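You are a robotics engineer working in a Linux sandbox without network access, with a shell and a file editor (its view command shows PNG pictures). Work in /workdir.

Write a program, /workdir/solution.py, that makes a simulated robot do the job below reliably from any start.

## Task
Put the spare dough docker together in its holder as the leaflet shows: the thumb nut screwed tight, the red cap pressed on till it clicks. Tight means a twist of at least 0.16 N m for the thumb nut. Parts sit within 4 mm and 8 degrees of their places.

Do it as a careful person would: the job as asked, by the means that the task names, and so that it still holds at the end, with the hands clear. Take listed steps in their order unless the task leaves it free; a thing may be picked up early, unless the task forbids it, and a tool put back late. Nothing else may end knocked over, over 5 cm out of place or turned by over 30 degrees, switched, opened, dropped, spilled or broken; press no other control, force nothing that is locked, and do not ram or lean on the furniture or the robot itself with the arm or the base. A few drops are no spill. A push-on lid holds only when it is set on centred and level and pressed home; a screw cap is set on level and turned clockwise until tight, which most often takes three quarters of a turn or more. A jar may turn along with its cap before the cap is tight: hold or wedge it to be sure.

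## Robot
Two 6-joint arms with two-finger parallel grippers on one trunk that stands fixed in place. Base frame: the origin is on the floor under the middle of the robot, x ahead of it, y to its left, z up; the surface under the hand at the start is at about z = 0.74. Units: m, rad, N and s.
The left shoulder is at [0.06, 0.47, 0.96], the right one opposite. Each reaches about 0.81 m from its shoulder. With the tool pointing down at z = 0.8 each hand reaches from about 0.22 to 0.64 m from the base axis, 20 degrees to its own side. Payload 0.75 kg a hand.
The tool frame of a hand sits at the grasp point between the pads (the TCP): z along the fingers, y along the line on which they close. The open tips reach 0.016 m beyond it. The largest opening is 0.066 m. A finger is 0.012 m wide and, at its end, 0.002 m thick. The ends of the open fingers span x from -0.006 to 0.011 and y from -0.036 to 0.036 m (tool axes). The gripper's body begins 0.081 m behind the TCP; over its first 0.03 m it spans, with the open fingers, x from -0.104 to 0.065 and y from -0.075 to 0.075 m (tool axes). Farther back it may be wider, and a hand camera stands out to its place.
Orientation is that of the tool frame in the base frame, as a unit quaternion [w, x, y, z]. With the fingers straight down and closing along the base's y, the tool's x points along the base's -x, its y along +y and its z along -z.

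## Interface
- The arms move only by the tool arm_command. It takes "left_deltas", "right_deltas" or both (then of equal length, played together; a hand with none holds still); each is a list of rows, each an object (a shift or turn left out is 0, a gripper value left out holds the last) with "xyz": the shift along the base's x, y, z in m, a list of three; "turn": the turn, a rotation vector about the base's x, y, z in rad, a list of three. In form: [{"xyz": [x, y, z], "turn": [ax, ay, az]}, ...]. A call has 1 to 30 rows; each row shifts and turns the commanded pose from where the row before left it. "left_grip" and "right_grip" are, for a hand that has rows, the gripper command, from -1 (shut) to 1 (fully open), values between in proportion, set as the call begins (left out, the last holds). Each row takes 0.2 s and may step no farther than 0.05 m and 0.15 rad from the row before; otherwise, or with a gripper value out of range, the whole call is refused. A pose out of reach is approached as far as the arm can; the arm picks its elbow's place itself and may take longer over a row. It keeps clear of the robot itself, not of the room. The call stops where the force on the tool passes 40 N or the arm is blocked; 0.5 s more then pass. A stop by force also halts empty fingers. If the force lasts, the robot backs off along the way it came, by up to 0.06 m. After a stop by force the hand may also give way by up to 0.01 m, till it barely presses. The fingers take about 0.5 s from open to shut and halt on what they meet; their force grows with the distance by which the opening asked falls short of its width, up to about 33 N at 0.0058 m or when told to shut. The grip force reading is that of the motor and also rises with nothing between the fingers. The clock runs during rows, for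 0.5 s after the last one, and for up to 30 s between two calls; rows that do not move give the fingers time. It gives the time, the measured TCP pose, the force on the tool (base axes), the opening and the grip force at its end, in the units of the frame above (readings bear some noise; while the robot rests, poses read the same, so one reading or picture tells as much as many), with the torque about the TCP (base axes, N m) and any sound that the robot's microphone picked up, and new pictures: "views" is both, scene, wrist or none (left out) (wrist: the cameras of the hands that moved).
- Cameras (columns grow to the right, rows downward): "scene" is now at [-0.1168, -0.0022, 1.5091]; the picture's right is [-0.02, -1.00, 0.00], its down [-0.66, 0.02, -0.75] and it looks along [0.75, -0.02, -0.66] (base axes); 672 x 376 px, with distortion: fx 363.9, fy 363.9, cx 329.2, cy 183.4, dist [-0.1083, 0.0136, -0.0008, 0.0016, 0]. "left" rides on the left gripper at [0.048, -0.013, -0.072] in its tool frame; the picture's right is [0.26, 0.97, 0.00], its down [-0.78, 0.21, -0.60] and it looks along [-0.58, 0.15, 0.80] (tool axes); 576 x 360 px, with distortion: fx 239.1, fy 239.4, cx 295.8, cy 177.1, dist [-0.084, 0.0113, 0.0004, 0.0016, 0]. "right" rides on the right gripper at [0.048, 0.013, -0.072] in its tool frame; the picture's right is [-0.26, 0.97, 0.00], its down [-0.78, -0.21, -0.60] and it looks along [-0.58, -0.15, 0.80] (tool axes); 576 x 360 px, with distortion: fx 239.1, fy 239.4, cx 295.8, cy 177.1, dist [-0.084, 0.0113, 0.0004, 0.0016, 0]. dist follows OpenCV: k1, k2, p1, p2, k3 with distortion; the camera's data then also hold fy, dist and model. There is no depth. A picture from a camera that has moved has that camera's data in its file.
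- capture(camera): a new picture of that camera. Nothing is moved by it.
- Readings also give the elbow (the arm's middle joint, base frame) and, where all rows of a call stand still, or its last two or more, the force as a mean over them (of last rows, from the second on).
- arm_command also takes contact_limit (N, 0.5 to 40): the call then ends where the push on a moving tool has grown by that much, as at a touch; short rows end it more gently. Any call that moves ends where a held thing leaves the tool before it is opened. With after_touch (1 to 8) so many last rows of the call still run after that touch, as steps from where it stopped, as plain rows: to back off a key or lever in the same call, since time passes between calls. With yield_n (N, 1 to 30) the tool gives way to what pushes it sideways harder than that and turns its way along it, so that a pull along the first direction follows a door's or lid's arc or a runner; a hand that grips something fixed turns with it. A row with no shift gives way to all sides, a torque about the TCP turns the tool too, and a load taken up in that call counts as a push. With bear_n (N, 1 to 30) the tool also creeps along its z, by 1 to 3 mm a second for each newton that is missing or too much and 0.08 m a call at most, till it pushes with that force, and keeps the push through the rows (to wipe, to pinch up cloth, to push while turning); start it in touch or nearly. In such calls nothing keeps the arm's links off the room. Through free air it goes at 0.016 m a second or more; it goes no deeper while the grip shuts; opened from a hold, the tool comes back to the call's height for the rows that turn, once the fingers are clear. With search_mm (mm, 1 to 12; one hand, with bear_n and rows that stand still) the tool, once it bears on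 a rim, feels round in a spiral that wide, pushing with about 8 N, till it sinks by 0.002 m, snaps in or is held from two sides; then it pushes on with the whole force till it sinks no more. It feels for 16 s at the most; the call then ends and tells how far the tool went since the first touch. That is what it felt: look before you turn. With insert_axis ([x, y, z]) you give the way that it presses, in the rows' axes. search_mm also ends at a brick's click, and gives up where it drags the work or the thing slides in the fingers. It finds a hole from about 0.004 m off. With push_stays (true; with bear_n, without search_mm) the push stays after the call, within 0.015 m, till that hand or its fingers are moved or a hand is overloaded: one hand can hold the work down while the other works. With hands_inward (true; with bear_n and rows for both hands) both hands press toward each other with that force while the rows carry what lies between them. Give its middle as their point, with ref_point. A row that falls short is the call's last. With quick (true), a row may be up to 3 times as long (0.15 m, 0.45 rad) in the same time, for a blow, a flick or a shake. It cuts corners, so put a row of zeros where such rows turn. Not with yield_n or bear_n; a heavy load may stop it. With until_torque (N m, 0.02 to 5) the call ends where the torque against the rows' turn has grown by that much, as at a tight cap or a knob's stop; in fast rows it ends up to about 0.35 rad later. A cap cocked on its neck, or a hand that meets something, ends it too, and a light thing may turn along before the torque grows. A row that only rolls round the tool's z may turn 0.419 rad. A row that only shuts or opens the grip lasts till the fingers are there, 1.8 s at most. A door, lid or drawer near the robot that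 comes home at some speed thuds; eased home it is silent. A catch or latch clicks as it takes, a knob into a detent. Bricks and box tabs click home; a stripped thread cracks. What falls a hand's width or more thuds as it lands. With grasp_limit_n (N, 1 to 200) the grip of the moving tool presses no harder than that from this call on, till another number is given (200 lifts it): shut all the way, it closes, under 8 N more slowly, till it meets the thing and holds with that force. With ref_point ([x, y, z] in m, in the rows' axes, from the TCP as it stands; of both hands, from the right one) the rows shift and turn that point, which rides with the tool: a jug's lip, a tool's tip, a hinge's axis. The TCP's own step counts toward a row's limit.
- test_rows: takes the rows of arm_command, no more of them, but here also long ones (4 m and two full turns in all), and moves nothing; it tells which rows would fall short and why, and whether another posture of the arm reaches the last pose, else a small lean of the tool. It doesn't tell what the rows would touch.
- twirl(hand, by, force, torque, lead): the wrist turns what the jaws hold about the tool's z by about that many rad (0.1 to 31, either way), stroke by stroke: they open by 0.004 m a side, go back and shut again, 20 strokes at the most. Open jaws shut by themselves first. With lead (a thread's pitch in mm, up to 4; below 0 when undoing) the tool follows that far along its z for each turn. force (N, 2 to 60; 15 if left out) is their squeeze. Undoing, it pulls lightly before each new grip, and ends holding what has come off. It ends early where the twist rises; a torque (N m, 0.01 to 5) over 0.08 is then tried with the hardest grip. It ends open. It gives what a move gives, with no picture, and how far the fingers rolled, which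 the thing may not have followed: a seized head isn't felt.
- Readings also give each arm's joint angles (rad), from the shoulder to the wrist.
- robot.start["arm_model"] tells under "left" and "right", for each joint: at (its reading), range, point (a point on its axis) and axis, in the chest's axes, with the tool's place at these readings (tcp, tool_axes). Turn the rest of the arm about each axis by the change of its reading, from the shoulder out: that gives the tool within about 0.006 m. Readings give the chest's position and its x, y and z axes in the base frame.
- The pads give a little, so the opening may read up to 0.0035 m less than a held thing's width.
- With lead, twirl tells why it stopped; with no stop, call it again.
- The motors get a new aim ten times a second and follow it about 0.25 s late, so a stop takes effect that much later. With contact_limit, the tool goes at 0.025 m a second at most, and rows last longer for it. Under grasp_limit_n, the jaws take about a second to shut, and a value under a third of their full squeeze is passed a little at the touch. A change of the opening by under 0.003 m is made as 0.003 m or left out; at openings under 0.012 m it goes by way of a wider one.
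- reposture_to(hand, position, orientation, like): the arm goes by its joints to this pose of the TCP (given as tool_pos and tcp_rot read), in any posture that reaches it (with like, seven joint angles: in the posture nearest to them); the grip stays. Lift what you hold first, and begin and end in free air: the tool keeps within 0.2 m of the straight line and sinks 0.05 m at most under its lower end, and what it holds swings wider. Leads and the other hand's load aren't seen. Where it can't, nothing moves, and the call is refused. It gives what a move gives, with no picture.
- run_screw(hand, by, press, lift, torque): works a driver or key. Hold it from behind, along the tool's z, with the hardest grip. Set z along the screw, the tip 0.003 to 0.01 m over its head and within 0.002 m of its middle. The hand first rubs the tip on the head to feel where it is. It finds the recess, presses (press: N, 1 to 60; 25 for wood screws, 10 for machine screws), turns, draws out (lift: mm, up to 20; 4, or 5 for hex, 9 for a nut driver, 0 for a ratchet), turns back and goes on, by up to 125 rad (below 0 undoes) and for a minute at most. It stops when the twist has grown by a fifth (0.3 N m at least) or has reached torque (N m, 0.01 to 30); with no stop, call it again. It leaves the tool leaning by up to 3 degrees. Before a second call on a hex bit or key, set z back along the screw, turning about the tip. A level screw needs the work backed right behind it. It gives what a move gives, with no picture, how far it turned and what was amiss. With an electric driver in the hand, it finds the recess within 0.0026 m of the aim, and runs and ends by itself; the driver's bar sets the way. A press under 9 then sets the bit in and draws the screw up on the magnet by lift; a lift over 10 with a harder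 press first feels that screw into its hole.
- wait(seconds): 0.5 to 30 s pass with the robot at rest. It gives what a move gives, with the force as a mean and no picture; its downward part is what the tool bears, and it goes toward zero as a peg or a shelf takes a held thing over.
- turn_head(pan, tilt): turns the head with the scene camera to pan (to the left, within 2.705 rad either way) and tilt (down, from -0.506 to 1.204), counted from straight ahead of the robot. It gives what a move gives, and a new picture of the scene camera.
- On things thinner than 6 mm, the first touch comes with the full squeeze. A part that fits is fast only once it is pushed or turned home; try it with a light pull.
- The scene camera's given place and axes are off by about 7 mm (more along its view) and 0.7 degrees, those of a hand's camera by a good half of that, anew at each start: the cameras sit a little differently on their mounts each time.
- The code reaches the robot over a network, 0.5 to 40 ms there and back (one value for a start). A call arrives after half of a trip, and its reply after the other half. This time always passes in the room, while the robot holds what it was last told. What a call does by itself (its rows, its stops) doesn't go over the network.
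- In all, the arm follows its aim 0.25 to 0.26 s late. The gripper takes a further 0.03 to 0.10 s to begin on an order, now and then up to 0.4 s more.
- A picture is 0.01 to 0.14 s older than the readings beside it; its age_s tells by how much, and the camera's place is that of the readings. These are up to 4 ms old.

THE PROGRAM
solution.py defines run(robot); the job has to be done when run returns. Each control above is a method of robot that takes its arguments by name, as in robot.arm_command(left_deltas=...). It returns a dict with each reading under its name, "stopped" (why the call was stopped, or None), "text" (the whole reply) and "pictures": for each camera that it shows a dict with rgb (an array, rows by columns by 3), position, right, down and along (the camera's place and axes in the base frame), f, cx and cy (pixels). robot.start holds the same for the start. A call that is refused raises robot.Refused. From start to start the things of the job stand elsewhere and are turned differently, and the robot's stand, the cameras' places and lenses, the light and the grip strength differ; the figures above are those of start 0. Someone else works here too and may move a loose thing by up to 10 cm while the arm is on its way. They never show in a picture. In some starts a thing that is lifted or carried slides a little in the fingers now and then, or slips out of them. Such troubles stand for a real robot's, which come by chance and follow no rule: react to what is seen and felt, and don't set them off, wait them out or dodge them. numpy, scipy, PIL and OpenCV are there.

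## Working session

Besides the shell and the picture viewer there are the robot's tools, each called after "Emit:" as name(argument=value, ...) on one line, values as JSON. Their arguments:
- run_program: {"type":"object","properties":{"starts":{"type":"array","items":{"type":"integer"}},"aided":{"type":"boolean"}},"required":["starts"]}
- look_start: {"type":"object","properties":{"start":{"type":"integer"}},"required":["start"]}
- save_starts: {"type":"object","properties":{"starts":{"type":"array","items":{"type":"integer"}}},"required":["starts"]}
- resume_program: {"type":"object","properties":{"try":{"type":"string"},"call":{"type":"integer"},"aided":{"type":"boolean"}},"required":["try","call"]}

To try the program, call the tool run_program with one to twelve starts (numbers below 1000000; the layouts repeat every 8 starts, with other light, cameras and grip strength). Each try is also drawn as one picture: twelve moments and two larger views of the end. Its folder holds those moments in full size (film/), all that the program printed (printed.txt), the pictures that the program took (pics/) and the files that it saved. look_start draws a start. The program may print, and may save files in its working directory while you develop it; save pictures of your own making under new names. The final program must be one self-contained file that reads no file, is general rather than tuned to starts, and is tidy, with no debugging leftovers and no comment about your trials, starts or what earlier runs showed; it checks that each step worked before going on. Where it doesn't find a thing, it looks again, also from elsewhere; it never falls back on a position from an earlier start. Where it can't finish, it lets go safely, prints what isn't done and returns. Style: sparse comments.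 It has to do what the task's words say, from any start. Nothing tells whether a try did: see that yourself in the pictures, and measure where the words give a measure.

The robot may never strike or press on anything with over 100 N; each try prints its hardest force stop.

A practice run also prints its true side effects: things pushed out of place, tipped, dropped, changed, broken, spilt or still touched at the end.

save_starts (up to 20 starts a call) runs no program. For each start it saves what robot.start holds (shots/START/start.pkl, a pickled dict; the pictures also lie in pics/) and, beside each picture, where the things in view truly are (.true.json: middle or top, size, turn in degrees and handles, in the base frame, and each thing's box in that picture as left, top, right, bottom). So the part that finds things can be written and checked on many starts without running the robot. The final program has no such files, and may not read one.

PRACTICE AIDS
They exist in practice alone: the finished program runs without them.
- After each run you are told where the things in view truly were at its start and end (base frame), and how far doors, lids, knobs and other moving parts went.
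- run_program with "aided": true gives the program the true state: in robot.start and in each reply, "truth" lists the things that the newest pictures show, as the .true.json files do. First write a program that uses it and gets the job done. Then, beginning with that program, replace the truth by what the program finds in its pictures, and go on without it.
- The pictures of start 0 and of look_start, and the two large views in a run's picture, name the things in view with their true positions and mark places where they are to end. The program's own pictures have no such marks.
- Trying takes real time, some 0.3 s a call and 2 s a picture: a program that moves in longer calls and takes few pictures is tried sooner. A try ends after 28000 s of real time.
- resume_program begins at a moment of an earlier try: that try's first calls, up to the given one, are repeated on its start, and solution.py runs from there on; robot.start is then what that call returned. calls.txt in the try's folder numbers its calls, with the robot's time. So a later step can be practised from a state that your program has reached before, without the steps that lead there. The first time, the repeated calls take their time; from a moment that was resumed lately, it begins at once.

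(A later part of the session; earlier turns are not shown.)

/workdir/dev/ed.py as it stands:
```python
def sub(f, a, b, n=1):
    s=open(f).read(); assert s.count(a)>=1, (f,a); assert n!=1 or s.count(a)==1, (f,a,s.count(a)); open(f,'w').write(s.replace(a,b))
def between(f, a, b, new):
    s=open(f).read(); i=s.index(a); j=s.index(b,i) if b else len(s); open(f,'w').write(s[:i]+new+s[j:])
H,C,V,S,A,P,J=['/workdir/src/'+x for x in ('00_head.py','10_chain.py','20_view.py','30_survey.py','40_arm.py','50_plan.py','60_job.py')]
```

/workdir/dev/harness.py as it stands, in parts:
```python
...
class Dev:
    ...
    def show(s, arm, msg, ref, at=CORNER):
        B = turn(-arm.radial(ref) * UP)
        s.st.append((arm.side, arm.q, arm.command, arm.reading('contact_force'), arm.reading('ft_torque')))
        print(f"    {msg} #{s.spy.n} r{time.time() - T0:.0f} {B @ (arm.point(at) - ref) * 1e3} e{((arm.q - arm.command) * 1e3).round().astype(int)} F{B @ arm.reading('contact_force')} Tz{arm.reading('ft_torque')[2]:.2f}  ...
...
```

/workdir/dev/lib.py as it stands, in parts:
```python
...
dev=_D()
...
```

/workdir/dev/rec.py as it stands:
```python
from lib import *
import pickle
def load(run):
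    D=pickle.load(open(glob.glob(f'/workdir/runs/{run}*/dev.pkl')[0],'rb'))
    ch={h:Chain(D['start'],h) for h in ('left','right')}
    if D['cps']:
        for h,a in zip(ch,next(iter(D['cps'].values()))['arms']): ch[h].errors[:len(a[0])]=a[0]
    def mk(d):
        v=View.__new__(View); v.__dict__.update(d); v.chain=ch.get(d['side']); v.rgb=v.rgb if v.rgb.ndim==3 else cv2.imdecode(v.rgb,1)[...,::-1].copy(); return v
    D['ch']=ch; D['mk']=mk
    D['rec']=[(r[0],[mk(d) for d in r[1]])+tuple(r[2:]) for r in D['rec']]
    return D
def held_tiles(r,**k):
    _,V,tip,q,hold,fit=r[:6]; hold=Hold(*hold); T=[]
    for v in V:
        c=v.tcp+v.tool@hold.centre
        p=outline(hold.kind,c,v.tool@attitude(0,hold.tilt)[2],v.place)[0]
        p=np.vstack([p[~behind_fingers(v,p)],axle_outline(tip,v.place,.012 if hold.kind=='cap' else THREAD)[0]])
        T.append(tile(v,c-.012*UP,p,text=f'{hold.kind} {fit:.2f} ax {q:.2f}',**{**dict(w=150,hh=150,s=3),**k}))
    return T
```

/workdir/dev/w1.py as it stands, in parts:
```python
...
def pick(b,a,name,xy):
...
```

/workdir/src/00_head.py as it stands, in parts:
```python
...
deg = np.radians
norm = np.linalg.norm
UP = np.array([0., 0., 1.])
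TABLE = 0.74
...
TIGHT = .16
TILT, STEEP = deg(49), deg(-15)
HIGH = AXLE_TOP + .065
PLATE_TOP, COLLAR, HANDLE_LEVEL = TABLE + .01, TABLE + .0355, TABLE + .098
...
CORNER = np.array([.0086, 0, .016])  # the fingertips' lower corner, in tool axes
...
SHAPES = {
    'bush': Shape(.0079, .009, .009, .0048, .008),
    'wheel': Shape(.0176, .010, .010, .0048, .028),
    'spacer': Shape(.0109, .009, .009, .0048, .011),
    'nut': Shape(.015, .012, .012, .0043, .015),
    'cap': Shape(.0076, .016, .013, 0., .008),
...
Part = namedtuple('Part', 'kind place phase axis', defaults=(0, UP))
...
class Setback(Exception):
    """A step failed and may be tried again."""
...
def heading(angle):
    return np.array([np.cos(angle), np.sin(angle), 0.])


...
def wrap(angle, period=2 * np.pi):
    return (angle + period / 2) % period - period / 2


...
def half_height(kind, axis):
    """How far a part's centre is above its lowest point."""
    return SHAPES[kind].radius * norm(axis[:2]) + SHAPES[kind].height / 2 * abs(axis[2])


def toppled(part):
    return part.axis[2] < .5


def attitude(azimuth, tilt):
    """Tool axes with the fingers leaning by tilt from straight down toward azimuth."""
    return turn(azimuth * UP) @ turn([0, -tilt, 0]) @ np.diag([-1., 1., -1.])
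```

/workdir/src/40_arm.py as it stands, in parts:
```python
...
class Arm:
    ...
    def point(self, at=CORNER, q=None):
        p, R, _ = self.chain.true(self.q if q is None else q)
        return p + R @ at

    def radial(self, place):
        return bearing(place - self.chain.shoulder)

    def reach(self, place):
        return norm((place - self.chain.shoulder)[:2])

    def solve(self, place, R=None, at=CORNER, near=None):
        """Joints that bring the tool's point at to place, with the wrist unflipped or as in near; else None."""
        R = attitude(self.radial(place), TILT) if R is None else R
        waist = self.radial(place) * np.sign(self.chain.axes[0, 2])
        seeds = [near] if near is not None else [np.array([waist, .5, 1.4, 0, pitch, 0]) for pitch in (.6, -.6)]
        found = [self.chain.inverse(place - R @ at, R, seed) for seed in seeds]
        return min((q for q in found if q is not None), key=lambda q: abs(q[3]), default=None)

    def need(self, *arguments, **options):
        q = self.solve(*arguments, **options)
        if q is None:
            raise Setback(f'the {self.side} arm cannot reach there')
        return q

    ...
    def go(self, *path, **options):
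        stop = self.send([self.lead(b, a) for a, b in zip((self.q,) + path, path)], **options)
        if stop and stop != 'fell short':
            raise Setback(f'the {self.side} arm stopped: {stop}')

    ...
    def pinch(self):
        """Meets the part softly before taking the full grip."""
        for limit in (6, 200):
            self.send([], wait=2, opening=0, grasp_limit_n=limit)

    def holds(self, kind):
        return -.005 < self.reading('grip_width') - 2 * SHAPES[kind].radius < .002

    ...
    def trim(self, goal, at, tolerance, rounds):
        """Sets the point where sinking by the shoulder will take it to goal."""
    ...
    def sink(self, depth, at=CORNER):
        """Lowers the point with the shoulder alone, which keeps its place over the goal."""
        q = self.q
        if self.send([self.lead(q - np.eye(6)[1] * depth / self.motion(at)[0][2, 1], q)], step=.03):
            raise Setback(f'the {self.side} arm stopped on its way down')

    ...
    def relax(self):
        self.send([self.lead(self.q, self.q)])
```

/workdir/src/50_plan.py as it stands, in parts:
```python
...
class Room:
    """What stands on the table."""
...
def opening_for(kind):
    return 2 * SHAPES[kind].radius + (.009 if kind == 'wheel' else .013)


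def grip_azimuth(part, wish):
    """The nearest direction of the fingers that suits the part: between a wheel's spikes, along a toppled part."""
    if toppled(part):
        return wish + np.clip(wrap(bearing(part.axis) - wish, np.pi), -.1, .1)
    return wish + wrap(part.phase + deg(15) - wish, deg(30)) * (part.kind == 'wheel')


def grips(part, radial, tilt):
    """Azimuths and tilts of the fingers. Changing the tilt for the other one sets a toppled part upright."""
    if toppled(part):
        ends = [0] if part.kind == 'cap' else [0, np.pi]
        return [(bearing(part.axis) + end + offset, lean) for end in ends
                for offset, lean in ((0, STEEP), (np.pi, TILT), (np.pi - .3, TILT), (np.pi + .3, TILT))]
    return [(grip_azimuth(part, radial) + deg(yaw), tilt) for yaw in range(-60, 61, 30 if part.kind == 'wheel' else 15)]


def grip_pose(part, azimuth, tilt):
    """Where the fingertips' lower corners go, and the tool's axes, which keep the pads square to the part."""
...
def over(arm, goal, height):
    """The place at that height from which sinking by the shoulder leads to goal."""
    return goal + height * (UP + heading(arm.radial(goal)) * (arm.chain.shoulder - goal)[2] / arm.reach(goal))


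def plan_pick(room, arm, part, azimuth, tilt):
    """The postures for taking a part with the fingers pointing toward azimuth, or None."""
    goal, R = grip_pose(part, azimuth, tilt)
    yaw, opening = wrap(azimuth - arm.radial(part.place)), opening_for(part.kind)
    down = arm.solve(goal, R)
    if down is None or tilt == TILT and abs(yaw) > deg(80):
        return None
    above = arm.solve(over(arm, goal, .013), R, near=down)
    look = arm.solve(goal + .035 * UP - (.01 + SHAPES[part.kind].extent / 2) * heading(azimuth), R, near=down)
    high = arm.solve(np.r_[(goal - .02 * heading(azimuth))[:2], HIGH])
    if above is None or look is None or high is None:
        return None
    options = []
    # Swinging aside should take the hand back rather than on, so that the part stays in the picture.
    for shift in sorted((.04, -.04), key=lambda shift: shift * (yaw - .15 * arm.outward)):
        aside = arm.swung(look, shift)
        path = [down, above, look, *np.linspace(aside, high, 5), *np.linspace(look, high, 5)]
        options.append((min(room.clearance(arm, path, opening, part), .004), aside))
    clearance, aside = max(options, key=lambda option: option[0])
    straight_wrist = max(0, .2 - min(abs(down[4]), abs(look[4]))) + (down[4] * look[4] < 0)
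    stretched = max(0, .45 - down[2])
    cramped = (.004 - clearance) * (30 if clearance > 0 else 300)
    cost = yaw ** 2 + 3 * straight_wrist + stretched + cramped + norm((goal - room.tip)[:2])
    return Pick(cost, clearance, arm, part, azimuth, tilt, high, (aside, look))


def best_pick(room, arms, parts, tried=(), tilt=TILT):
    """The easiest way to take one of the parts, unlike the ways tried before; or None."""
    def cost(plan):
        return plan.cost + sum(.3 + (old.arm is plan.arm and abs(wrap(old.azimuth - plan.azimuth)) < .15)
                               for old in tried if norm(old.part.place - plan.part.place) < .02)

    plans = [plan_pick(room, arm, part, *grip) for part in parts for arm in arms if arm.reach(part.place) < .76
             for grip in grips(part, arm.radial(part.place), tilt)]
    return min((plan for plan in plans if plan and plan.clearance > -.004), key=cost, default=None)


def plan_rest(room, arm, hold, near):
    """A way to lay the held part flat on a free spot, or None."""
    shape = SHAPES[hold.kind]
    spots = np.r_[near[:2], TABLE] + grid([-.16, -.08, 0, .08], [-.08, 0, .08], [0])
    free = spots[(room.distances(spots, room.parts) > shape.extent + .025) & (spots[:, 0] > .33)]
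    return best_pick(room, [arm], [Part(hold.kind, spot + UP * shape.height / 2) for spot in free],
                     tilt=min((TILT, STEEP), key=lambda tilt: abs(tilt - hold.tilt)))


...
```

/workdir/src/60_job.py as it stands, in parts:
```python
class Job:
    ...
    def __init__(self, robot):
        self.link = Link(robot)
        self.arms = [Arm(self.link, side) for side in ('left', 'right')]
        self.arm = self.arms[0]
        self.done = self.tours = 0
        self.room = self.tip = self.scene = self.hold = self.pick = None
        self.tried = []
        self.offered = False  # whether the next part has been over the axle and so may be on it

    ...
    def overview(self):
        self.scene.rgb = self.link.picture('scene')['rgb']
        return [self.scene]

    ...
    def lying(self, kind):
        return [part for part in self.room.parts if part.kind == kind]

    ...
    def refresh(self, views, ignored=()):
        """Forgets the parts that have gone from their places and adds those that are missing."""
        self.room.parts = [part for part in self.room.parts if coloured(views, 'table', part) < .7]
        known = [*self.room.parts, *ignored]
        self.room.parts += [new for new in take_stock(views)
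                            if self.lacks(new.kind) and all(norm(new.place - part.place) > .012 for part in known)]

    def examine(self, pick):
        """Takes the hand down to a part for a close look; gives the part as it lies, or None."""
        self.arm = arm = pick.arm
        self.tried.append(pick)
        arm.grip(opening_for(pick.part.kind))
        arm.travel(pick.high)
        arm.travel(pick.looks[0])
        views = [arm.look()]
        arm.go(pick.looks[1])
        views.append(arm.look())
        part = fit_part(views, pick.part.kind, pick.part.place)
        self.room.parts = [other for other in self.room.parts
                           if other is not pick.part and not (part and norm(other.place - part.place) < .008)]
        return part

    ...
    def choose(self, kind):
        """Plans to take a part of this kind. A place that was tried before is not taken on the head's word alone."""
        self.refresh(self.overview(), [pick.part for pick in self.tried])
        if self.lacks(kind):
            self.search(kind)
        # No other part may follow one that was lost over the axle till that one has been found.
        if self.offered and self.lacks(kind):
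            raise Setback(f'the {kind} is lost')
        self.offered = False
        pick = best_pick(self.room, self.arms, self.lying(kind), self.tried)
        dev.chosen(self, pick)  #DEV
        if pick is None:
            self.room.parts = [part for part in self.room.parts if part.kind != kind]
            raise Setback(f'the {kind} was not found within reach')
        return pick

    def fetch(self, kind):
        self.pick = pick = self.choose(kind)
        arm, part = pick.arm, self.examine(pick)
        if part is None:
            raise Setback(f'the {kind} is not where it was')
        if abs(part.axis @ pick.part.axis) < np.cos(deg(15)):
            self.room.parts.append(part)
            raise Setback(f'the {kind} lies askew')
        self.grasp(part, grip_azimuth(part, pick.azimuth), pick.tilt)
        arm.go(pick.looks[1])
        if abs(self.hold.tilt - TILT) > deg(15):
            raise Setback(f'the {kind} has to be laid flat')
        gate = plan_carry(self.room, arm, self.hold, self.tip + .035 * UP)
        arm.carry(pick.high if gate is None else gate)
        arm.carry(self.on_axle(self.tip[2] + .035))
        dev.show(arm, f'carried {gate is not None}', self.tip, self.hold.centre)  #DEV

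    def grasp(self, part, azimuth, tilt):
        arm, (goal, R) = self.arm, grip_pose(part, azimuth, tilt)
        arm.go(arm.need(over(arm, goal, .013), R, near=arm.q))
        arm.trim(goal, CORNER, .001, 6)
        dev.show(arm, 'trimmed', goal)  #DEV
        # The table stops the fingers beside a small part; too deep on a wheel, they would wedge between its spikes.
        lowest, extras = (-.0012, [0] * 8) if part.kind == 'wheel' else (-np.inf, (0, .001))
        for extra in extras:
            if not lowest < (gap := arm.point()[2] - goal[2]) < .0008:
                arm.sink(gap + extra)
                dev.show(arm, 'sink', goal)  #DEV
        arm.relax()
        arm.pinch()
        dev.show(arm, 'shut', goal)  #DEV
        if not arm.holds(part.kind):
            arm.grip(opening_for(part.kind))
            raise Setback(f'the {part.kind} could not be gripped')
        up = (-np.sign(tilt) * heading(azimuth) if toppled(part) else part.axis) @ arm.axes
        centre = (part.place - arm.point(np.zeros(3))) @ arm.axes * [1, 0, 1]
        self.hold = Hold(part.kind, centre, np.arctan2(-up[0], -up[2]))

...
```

View /workdir/runs/031_start206/film.png

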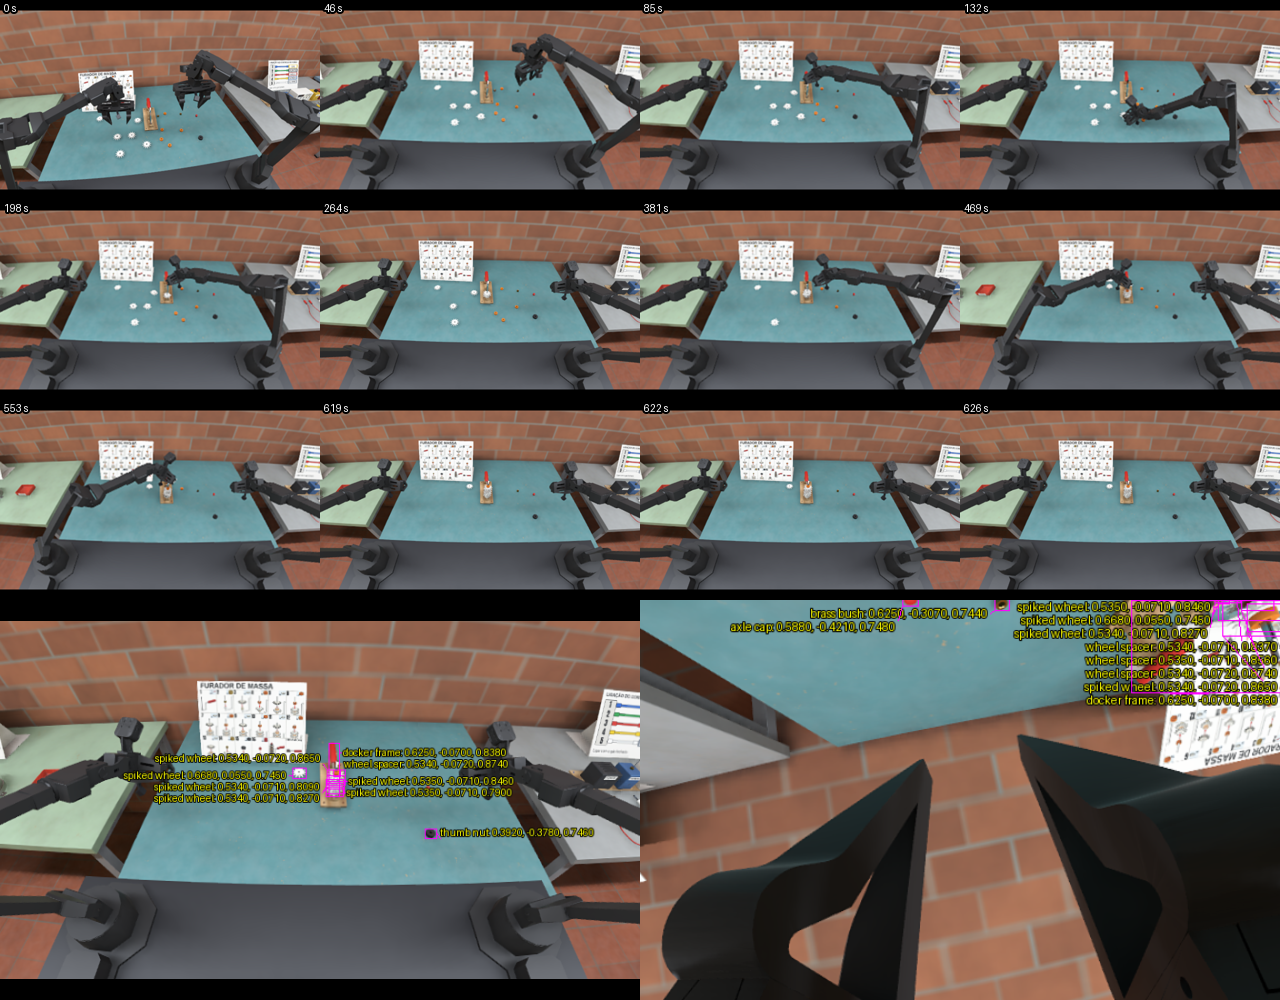

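```bash
cd /workdir; cp -r src bak/src_final_a
python3 - <<'E'
exec(open('dev/ed.py').read())
sub(H,"TILT, STEEP = deg(49), deg(-15)\n","TILT, STEEP, FLAT = deg(49), deg(-15), deg(55)  # of the fingers: usual, to set a part upright, to draw it closer\nDRAW = .05\n")
sub(P,'''    """Azimuths and tilts of the fingers. Changing the tilt for the other one sets a toppled part upright."""
    if toppled(part):
''','''    """Azimuths and tilts of the fingers. Changing the tilt for the other one sets a toppled part upright."""
    if tilt == FLAT:
        return [(radial + deg(yaw), FLAT) for yaw in range(-40, 41, 20)]
    if toppled(part):
''')
sub(P,'''    if toppled(part):
        return part.place + R @ [.005''','''    if tilt == FLAT:
        return part.place - (shape.extent - .004) * ahead + (.001 - half_height(part.kind, part.axis)) * UP, R
    if toppled(part):
        return part.place + R @ [.005''')
sub(P,'''    if above is None or look is None or high is None:
        return None
''','''    drawn = arm.solve(goal - DRAW * heading(azimuth), R, near=down) if tilt == FLAT else down
    if any(q is None for q in (above, look, high, drawn)):
        return None
''')
sub(P,"path = [down, above, look,","path = [*np.linspace(down, drawn, 3), above, look,")
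sub(P,"cost = yaw ** 2 + 3 * straight_wrist + stretched + cramped + norm((goal - room.tip)[:2])",
      "cost = yaw ** 2 + 3 * straight_wrist + stretched + cramped + norm((goal - room.tip)[:2]) + 2 * (tilt == FLAT)")
sub(P,"def best_pick(room, arms, parts, tried=(), tilt=TILT):","def best_pick(room, arms, parts, tried=(), tilts=(TILT, FLAT)):")
sub(P,'''        return plan.cost + sum(.3 + (old.arm is plan.arm and abs(wrap(old.azimuth - plan.azimuth)) < .15)
                               for old in tried if norm(old.part.place - plan.part.place) < .02)
''','''        return plan.cost + sum(.3 + (old.arm is plan.arm and old.tilt == plan.tilt) * (.5 + alike(old, plan))
                               for old in tried if norm(old.part.place - plan.part.place) < .02)
''') if 0 else None
sub(P,'''    def cost(plan):
        return plan.cost + sum(.3 + (old.arm is plan.arm and abs(wrap(old.azimuth - plan.azimuth)) < .15)
                               for old in tried if norm(old.part.place - plan.part.place) < .02)
''','''    def cost(plan):
        before = [old for old in tried if norm(old.part.place - plan.part.place) < .02 and old.tilt == plan.tilt]
        return plan.cost + sum(.3 + (old.arm is plan.arm and abs(wrap(old.azimuth - plan.azimuth)) < .15) for old in before)
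''')
sub(P,'''if arm.reach(part.place) < .76
             for grip in grips(part, arm.radial(part.place), tilt)]''','''if arm.reach(part.place) < .79
             for tilt in tilts for grip in grips(part, arm.radial(part.place), tilt)]''')
sub(P,"tilt=min((TILT, STEEP), key=lambda tilt: abs(tilt - hold.tilt)))","tilts=[min((TILT, STEEP), key=lambda tilt: abs(tilt - hold.tilt))])")
sub(J,"        self.tried = []\n","        self.tried, self.doubted = [], []\n")
sub(J,"        self.tried.append(pick)\n","        self.tried.append(pick)\n        self.doubted.append(pick.part)\n")
sub(J,'''        """Plans to take a part of this kind. A place that was tried before is not taken on the head's word alone."""
        self.refresh(self.overview(), [pick.part for pick in self.tried])''','''        """Plans to take a part of this kind. A doubted place is not taken on the head's word alone."""
        self.refresh(self.overview(), self.doubted)''')
sub(J,'''            self.room.parts = [part for part in self.room.parts if part.kind != kind]
''','''            self.doubted += self.lying(kind)
            self.room.parts = [part for part in self.room.parts if part.kind != kind]
''')
between(J,"        if abs(part.axis @ pick.part.axis)","        arm.go(pick.looks[1])\n        if abs(self.hold.tilt","""        if pick.tilt == FLAT:
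            self.draw(part, pick.azimuth)
            raise Setback(f'the {kind} had to be drawn closer')
        azimuth = grip_azimuth(part, pick.azimuth)
        if abs(part.axis @ pick.part.axis) < np.cos(deg(15)) or arm.solve(*grip_pose(part, azimuth, pick.tilt)) is None:
            self.room.parts.append(part)
            raise Setback(f'the {kind} has to be taken another way')
        self.grasp(part, azimuth, pick.tilt)
""")
between(J,"    def grasp(self, part, azimuth, tilt):","        if not arm.holds(part.kind):",'''    def close_on(self, part, azimuth, tilt):
        arm, (goal, R) = self.arm, grip_pose(part, azimuth, tilt)
        arm.go(arm.need(over(arm, goal, .013), R, near=arm.q))
        arm.trim(goal, CORNER, .001, 6)
        dev.show(arm, 'trimmed', goal)  #DEV
        # Mostly the table stops the fingers; too deep on a wheel's hub, they would wedge between its spikes.
        lowest, extras = (-.0012, [0] * 8) if (part.kind, tilt) == ('wheel', TILT) else (-np.inf, (0, .001))
        for extra in extras:
            if not lowest < (gap := arm.point()[2] - goal[2]) < .0008:
                arm.sink(gap + extra)
                dev.show(arm, 'sink', goal)  #DEV
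        arm.relax()
        arm.pinch()
        dev.show(arm, 'shut', goal)  #DEV

    def draw(self, part, azimuth):
        """Takes a part that is hard to reach by its near edge and draws it over the table."""
        arm = self.arm
        self.close_on(part, azimuth, FLAT)
        try:
            arm.go(arm.need(arm.point() - DRAW * heading(azimuth) + .001 * UP, arm.axes, near=arm.q), step=.008)
            dev.show(arm, 'drawn', part.place)  #DEV
        finally:
            arm.grip(opening_for(part.kind))

    def grasp(self, part, azimuth, tilt):
        arm = self.arm
        self.close_on(part, azimuth, tilt)
''')
E
cd dev; export PYTHONPATH=$PYTHONPATH:/workdir/dev; cat > /tmp/t7.py <<'E'
from rec import *
for run in ('028_start102','028_start105','028_start100'):
    D=load(run); c=next(iter(D['cps'].values()))
    class R: start=D['start']
    job=Job(R())
    for a,(e,cm,cp) in zip(job.arms,c['arms']): a.chain.errors[:]=e
    room=Room(c['room'][0],0,[],[]); room.blocks=c['room'][1]
    for a in job.arms:
        out=[]
        for t in (49,52,55,58):
            r=next(r for r in np.arange(.77,.6,-.001) if a.solve(np.r_[a.chain.shoulder[:2],TABLE+.001]+r*heading(-.5*a.outward),attitude(-.5*a.outward,deg(t))) is not None)
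            out.append(round(r,3))
        print(run,a.side,out)
    t0=time.time(); k=best_pick(room,job.arms,[Part('wheel',np.array([.668,.055,.745]),.1)]); print(k and (k.cost,k.clearance,np.degrees(k.tilt),k.looks[1]),time.time()-t0)
    room.parts=[Part(*p) for p in c['room'][2]]
    for kind in SHAPES:
        t0=time.time(); L=[p for p in room.parts if p.kind==kind]; k=best_pick(room,job.arms,L); t1=time.time()
        print(kind,round(t1-t0,1),[(round(k.cost,2),round(np.degrees(k.tilt))) for k in [best_pick(room,job.arms,[p]) for p in L] if k])
E
python3 /tmp/t7.py | sed 's/np.float64//g'
```

```text
028_start102 left [(0.735), (0.739), (0.742), (0.744)]
028_start102 right [(0.734), (0.738), (0.74), (0.742)]
((0.18574384456065368), 0.004, (49.0), array([ 0.57,  1.03,  1.  ,  0.35,  0.28, -0.37])) 0.23413610458374023
bush 0.5 [((0.32), 49), ((0.28), 49)]
wheel 2.0 [((0.28), 49), ((0.18), 49), ((0.43), 49), ((0.23), 49), ((0.15), 49), ((0.28), 49)]
spacer 2.1 [((0.23), 49), ((0.13), 49), ((0.08), 49), ((0.21), 49), ((0.19), 49)]
nut 0.3 [((0.34), 49)]
cap 0.2 [((0.36), 49)]
028_start105 left [(0.735), (0.738), (0.741), (0.743)]
028_start105 right [(0.734), (0.738), (0.741), (0.743)]
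None 0.22581720352172852
bush 0.8 [((0.25), 49), ((0.22), 49)]
wheel 1.7 [((0.31), 49), ((0.1), 49), ((0.22), 49), ((0.17), 49), ((0.42), 49), ((0.38), 49)]
spacer 2.6 [((0.19), 49), ((0.21), 49), ((0.2), 49), ((0.23), 49), ((0.17), 49)]
nut 0.2 [((0.35), 49)]
cap 0.2 [((0.35), 49)]
028_start100 left [(0.736), (0.74), (0.743), (0.745)]
028_start100 right [(0.735), (0.739), (0.742), (0.744)]
((0.1965031232587666), 0.004, (49.0), array([ 0.54,  1.03,  1.  ,  0.39,  0.26, -0.37])) 0.23170852661132812
bush 0.5 [((0.38), 49), ((0.16), 49)]
wheel 1.6 [((0.23), 49), ((0.32), 49), ((0.24), 49), ((0.16), 49), ((0.23), 49), ((0.35), 49)]
spacer 1.8 [((0.07), 49), ((0.19), 49), ((0.13), 49), ((0.34), 49), ((0.22), 49)]
nut 0.2 [((0.26), 49)]
cap 0.3 [((0.29), 49)]
```

```bash
cd /workdir && ls && ls bak | tail -20 && diff -q solution.py bak/final_a.py; for f in src/*; do diff -q $f bak/src_final_a/$(basename $f); done; wc -l src/* solution.py
```

```text
bak
build.py
dev
pics
runs
shots
solution.py
src
start0
final_a.py
src_1839
src_1903
src_282223
src_282231
src_282340
src_290205
src_290839
src_290909
src_291006
src_291047
src_final_a
Files src/00_head.py and bak/src_final_a/00_head.py differ
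Files src/50_plan.py and bak/src_final_a/50_plan.py differ
Files src/60_job.py and bak/src_final_a/60_job.py differ
    99 src/00_head.py
    64 src/10_chain.py
   216 src/20_view.py
   271 src/30_survey.py
   182 src/40_arm.py
   143 src/50_plan.py
   448 src/60_job.py
  1375 solution.py
  2798 total
```

```bash
cd /workdir && diff -ru bak/src_final_a src
```

```text
diff -ru bak/src_final_a/00_head.py src/00_head.py
--- bak/src_final_a/00_head.py	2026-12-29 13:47:59.387720781 +0000
+++ src/00_head.py	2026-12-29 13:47:59.415710843 +0000
@@ -14,7 +14,8 @@
 TABLE = 0.74
 AXLE_RADIUS, AXLE_TOP, THREAD = .004, TABLE + .184, .024
 TIGHT = .16
-TILT, STEEP = deg(49), deg(-15)
+TILT, STEEP, FLAT = deg(49), deg(-15), deg(55)  # of the fingers: usual, to set a part upright, to draw it closer
+DRAW = .05
 HIGH = AXLE_TOP + .065
 PLATE_TOP, COLLAR, HANDLE_LEVEL = TABLE + .01, TABLE + .0355, TABLE + .098
 PLATE_HALVES = np.array([.1105, .045])
diff -ru bak/src_final_a/50_plan.py src/50_plan.py
--- bak/src_final_a/50_plan.py	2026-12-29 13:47:59.387833461 +0000
+++ src/50_plan.py	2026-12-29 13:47:59.417230015 +0000
@@ -60,6 +60,8 @@
 
 def grips(part, radial, tilt):
     """Azimuths and tilts of the fingers. Changing the tilt for the other one sets a toppled part upright."""
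+    if tilt == FLAT:
+        return [(radial + deg(yaw), FLAT) for yaw in range(-40, 41, 20)]
     if toppled(part):
         ends = [0] if part.kind == 'cap' else [0, np.pi]
         return [(bearing(part.axis) + end + offset, lean) for end in ends
@@ -70,6 +72,8 @@
 def grip_pose(part, azimuth, tilt):
     """Where the fingertips' lower corners go, and the tool's axes, which keep the pads square to the part."""
     shape, ahead, R = SHAPES[part.kind], heading(azimuth), attitude(azimuth, tilt)
+    if tilt == FLAT:
+        return part.place - (shape.extent - .004) * ahead + (.001 - half_height(part.kind, part.axis)) * UP, R
     if toppled(part):
         return part.place + R @ [.005, 0, shape.radius - .003], R
     offset = .001 * ahead + .0012 * UP if part.kind == 'wheel' else (.001 - shape.height / 2) * UP
@@ -91,30 +95,31 @@
     above = arm.solve(over(arm, goal, .013), R, near=down)
     look = arm.solve(goal + .035 * UP - (.01 + SHAPES[part.kind].extent / 2) * heading(azimuth), R, near=down)
     high = arm.solve(np.r_[(goal - .02 * heading(azimuth))[:2], HIGH])
-    if above is None or look is None or high is None:
+    drawn = arm.solve(goal - DRAW * heading(azimuth), R, near=down) if tilt == FLAT else down
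+    if any(q is None for q in (above, look, high, drawn)):
         return None
     options = []
     # Swinging aside should take the hand back rather than on, so that the part stays in the picture.
     for shift in sorted((.04, -.04), key=lambda shift: shift * (yaw - .15 * arm.outward)):
         aside = arm.swung(look, shift)
-        path = [down, above, look, *np.linspace(aside, high, 5), *np.linspace(look, high, 5)]
+        path = [*np.linspace(down, drawn, 3), above, look, *np.linspace(aside, high, 5), *np.linspace(look, high, 5)]
         options.append((min(room.clearance(arm, path, opening, part), .004), aside))
     clearance, aside = max(options, key=lambda option: option[0])
     straight_wrist = max(0, .2 - min(abs(down[4]), abs(look[4]))) + (down[4] * look[4] < 0)
     stretched = max(0, .45 - down[2])
     cramped = (.004 - clearance) * (30 if clearance > 0 else 300)
-    cost = yaw ** 2 + 3 * straight_wrist + stretched + cramped + norm((goal - room.tip)[:2])
+    cost = yaw ** 2 + 3 * straight_wrist + stretched + cramped + norm((goal - room.tip)[:2]) + 2 * (tilt == FLAT)
     return Pick(cost, clearance, arm, part, azimuth, tilt, high, (aside, look))
 
 
-def best_pick(room, arms, parts, tried=(), tilt=TILT):
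+def best_pick(room, arms, parts, tried=(), tilts=(TILT, FLAT)):
     """The easiest way to take one of the parts, unlike the ways tried before; or None."""
     def cost(plan):
-        return plan.cost + sum(.3 + (old.arm is plan.arm and abs(wrap(old.azimuth - plan.azimuth)) < .15)
-                               for old in tried if norm(old.part.place - plan.part.place) < .02)
+        before = [old for old in tried if norm(old.part.place - plan.part.place) < .02 and old.tilt == plan.tilt]
+        return plan.cost + sum(.3 + (old.arm is plan.arm and abs(wrap(old.azimuth - plan.azimuth)) < .15) for old in before)
 
-    plans = [plan_pick(room, arm, part, *grip) for part in parts for arm in arms if arm.reach(part.place) < .76
-             for grip in grips(part, arm.radial(part.place), tilt)]
+    plans = [plan_pick(room, arm, part, *grip) for part in parts for arm in arms if arm.reach(part.place) < .79
+             for tilt in tilts for grip in grips(part, arm.radial(part.place), tilt)]
     return min((plan for plan in plans if plan and plan.clearance > -.004), key=cost, default=None)
 
 
@@ -124,7 +129,7 @@
     spots = np.r_[near[:2], TABLE] + grid([-.16, -.08, 0, .08], [-.08, 0, .08], [0])
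     free = spots[(room.distances(spots, room.parts) > shape.extent + .025) & (spots[:, 0] > .33)]
     return best_pick(room, [arm], [Part(hold.kind, spot + UP * shape.height / 2) for spot in free],
-                     tilt=min((TILT, STEEP), key=lambda tilt: abs(tilt - hold.tilt)))
+                     tilts=[min((TILT, STEEP), key=lambda tilt: abs(tilt - hold.tilt))])
 
 
 def plan_carry(room, arm, hold, goal):
diff -ru bak/src_final_a/60_job.py src/60_job.py
--- bak/src_final_a/60_job.py	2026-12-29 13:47:59.388022592 +0000
+++ src/60_job.py	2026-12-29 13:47:59.417819266 +0000
@@ -11,7 +11,7 @@
         self.done = self.tours = 0
         self.room = self.tip = self.scene = self.hold = self.pick = None
-        self.tried = []
+        self.tried, self.doubted = [], []
         self.offered = False  # whether the next part has been over the axle and so may be on it
 
     def park(self, arm):
@@ -70,6 +70,7 @@
         """Takes the hand down to a part for a close look; gives the part as it lies, or None."""
         self.arm = arm = pick.arm
         self.tried.append(pick)
+        self.doubted.append(pick.part)
         arm.grip(opening_for(pick.part.kind))
         arm.travel(pick.high)
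         arm.travel(pick.looks[0])
@@ -92,8 +93,8 @@
                 self.recover()
 
     def choose(self, kind):
-        """Plans to take a part of this kind. A place that was tried before is not taken on the head's word alone."""
-        self.refresh(self.overview(), [pick.part for pick in self.tried])
+        """Plans to take a part of this kind. A doubted place is not taken on the head's word alone."""
+        self.refresh(self.overview(), self.doubted)
         if self.lacks(kind):
             self.search(kind)
         # No other part may follow one that was lost over the axle till that one has been found.
@@ -103,6 +104,7 @@
         pick = best_pick(self.room, self.arms, self.lying(kind), self.tried)
         dev.chosen(self, pick)  #DEV
         if pick is None:
+            self.doubted += self.lying(kind)
             self.room.parts = [part for part in self.room.parts if part.kind != kind]
             raise Setback(f'the {kind} was not found within reach')
         return pick
@@ -112,10 +114,14 @@
         arm, part = pick.arm, self.examine(pick)
         if part is None:
             raise Setback(f'the {kind} is not where it was')
-        if abs(part.axis @ pick.part.axis) < np.cos(deg(15)):
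+        if pick.tilt == FLAT:
+            self.draw(part, pick.azimuth)
+            raise Setback(f'the {kind} had to be drawn closer')
+        azimuth = grip_azimuth(part, pick.azimuth)
+        if abs(part.axis @ pick.part.axis) < np.cos(deg(15)) or arm.solve(*grip_pose(part, azimuth, pick.tilt)) is None:
             self.room.parts.append(part)
-            raise Setback(f'the {kind} lies askew')
-        self.grasp(part, grip_azimuth(part, pick.azimuth), pick.tilt)
+            raise Setback(f'the {kind} has to be taken another way')
+        self.grasp(part, azimuth, pick.tilt)
         arm.go(pick.looks[1])
         if abs(self.hold.tilt - TILT) > deg(15):
             raise Setback(f'the {kind} has to be laid flat')
@@ -124,13 +130,13 @@
         arm.carry(self.on_axle(self.tip[2] + .035))
         dev.show(arm, f'carried {gate is not None}', self.tip, self.hold.centre)  #DEV
 
-    def grasp(self, part, azimuth, tilt):
+    def close_on(self, part, azimuth, tilt):
         arm, (goal, R) = self.arm, grip_pose(part, azimuth, tilt)
         arm.go(arm.need(over(arm, goal, .013), R, near=arm.q))
         arm.trim(goal, CORNER, .001, 6)
         dev.show(arm, 'trimmed', goal)  #DEV
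-        # The table stops the fingers beside a small part; too deep on a wheel, they would wedge between its spikes.
-        lowest, extras = (-.0012, [0] * 8) if part.kind == 'wheel' else (-np.inf, (0, .001))
+        # Mostly the table stops the fingers; too deep on a wheel's hub, they would wedge between its spikes.
+        lowest, extras = (-.0012, [0] * 8) if (part.kind, tilt) == ('wheel', TILT) else (-np.inf, (0, .001))
         for extra in extras:
             if not lowest < (gap := arm.point()[2] - goal[2]) < .0008:
                 arm.sink(gap + extra)
@@ -138,6 +144,20 @@
         arm.relax()
         arm.pinch()
         dev.show(arm, 'shut', goal)  #DEV
+
+    def draw(self, part, azimuth):
+        """Takes a part that is hard to reach by its near edge and draws it over the table."""
+        arm = self.arm
+        self.close_on(part, azimuth, FLAT)
+        try:
+            arm.go(arm.need(arm.point() - DRAW * heading(azimuth) + .001 * UP, arm.axes, near=arm.q), step=.008)
+            dev.show(arm, 'drawn', part.place)  #DEV
+        finally:
+            arm.grip(opening_for(part.kind))
+
+    def grasp(self, part, azimuth, tilt):
+        arm = self.arm
+        self.close_on(part, azimuth, tilt)
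         if not arm.holds(part.kind):
             arm.grip(opening_for(part.kind))
             raise Setback(f'the {part.kind} could not be gripped')
```

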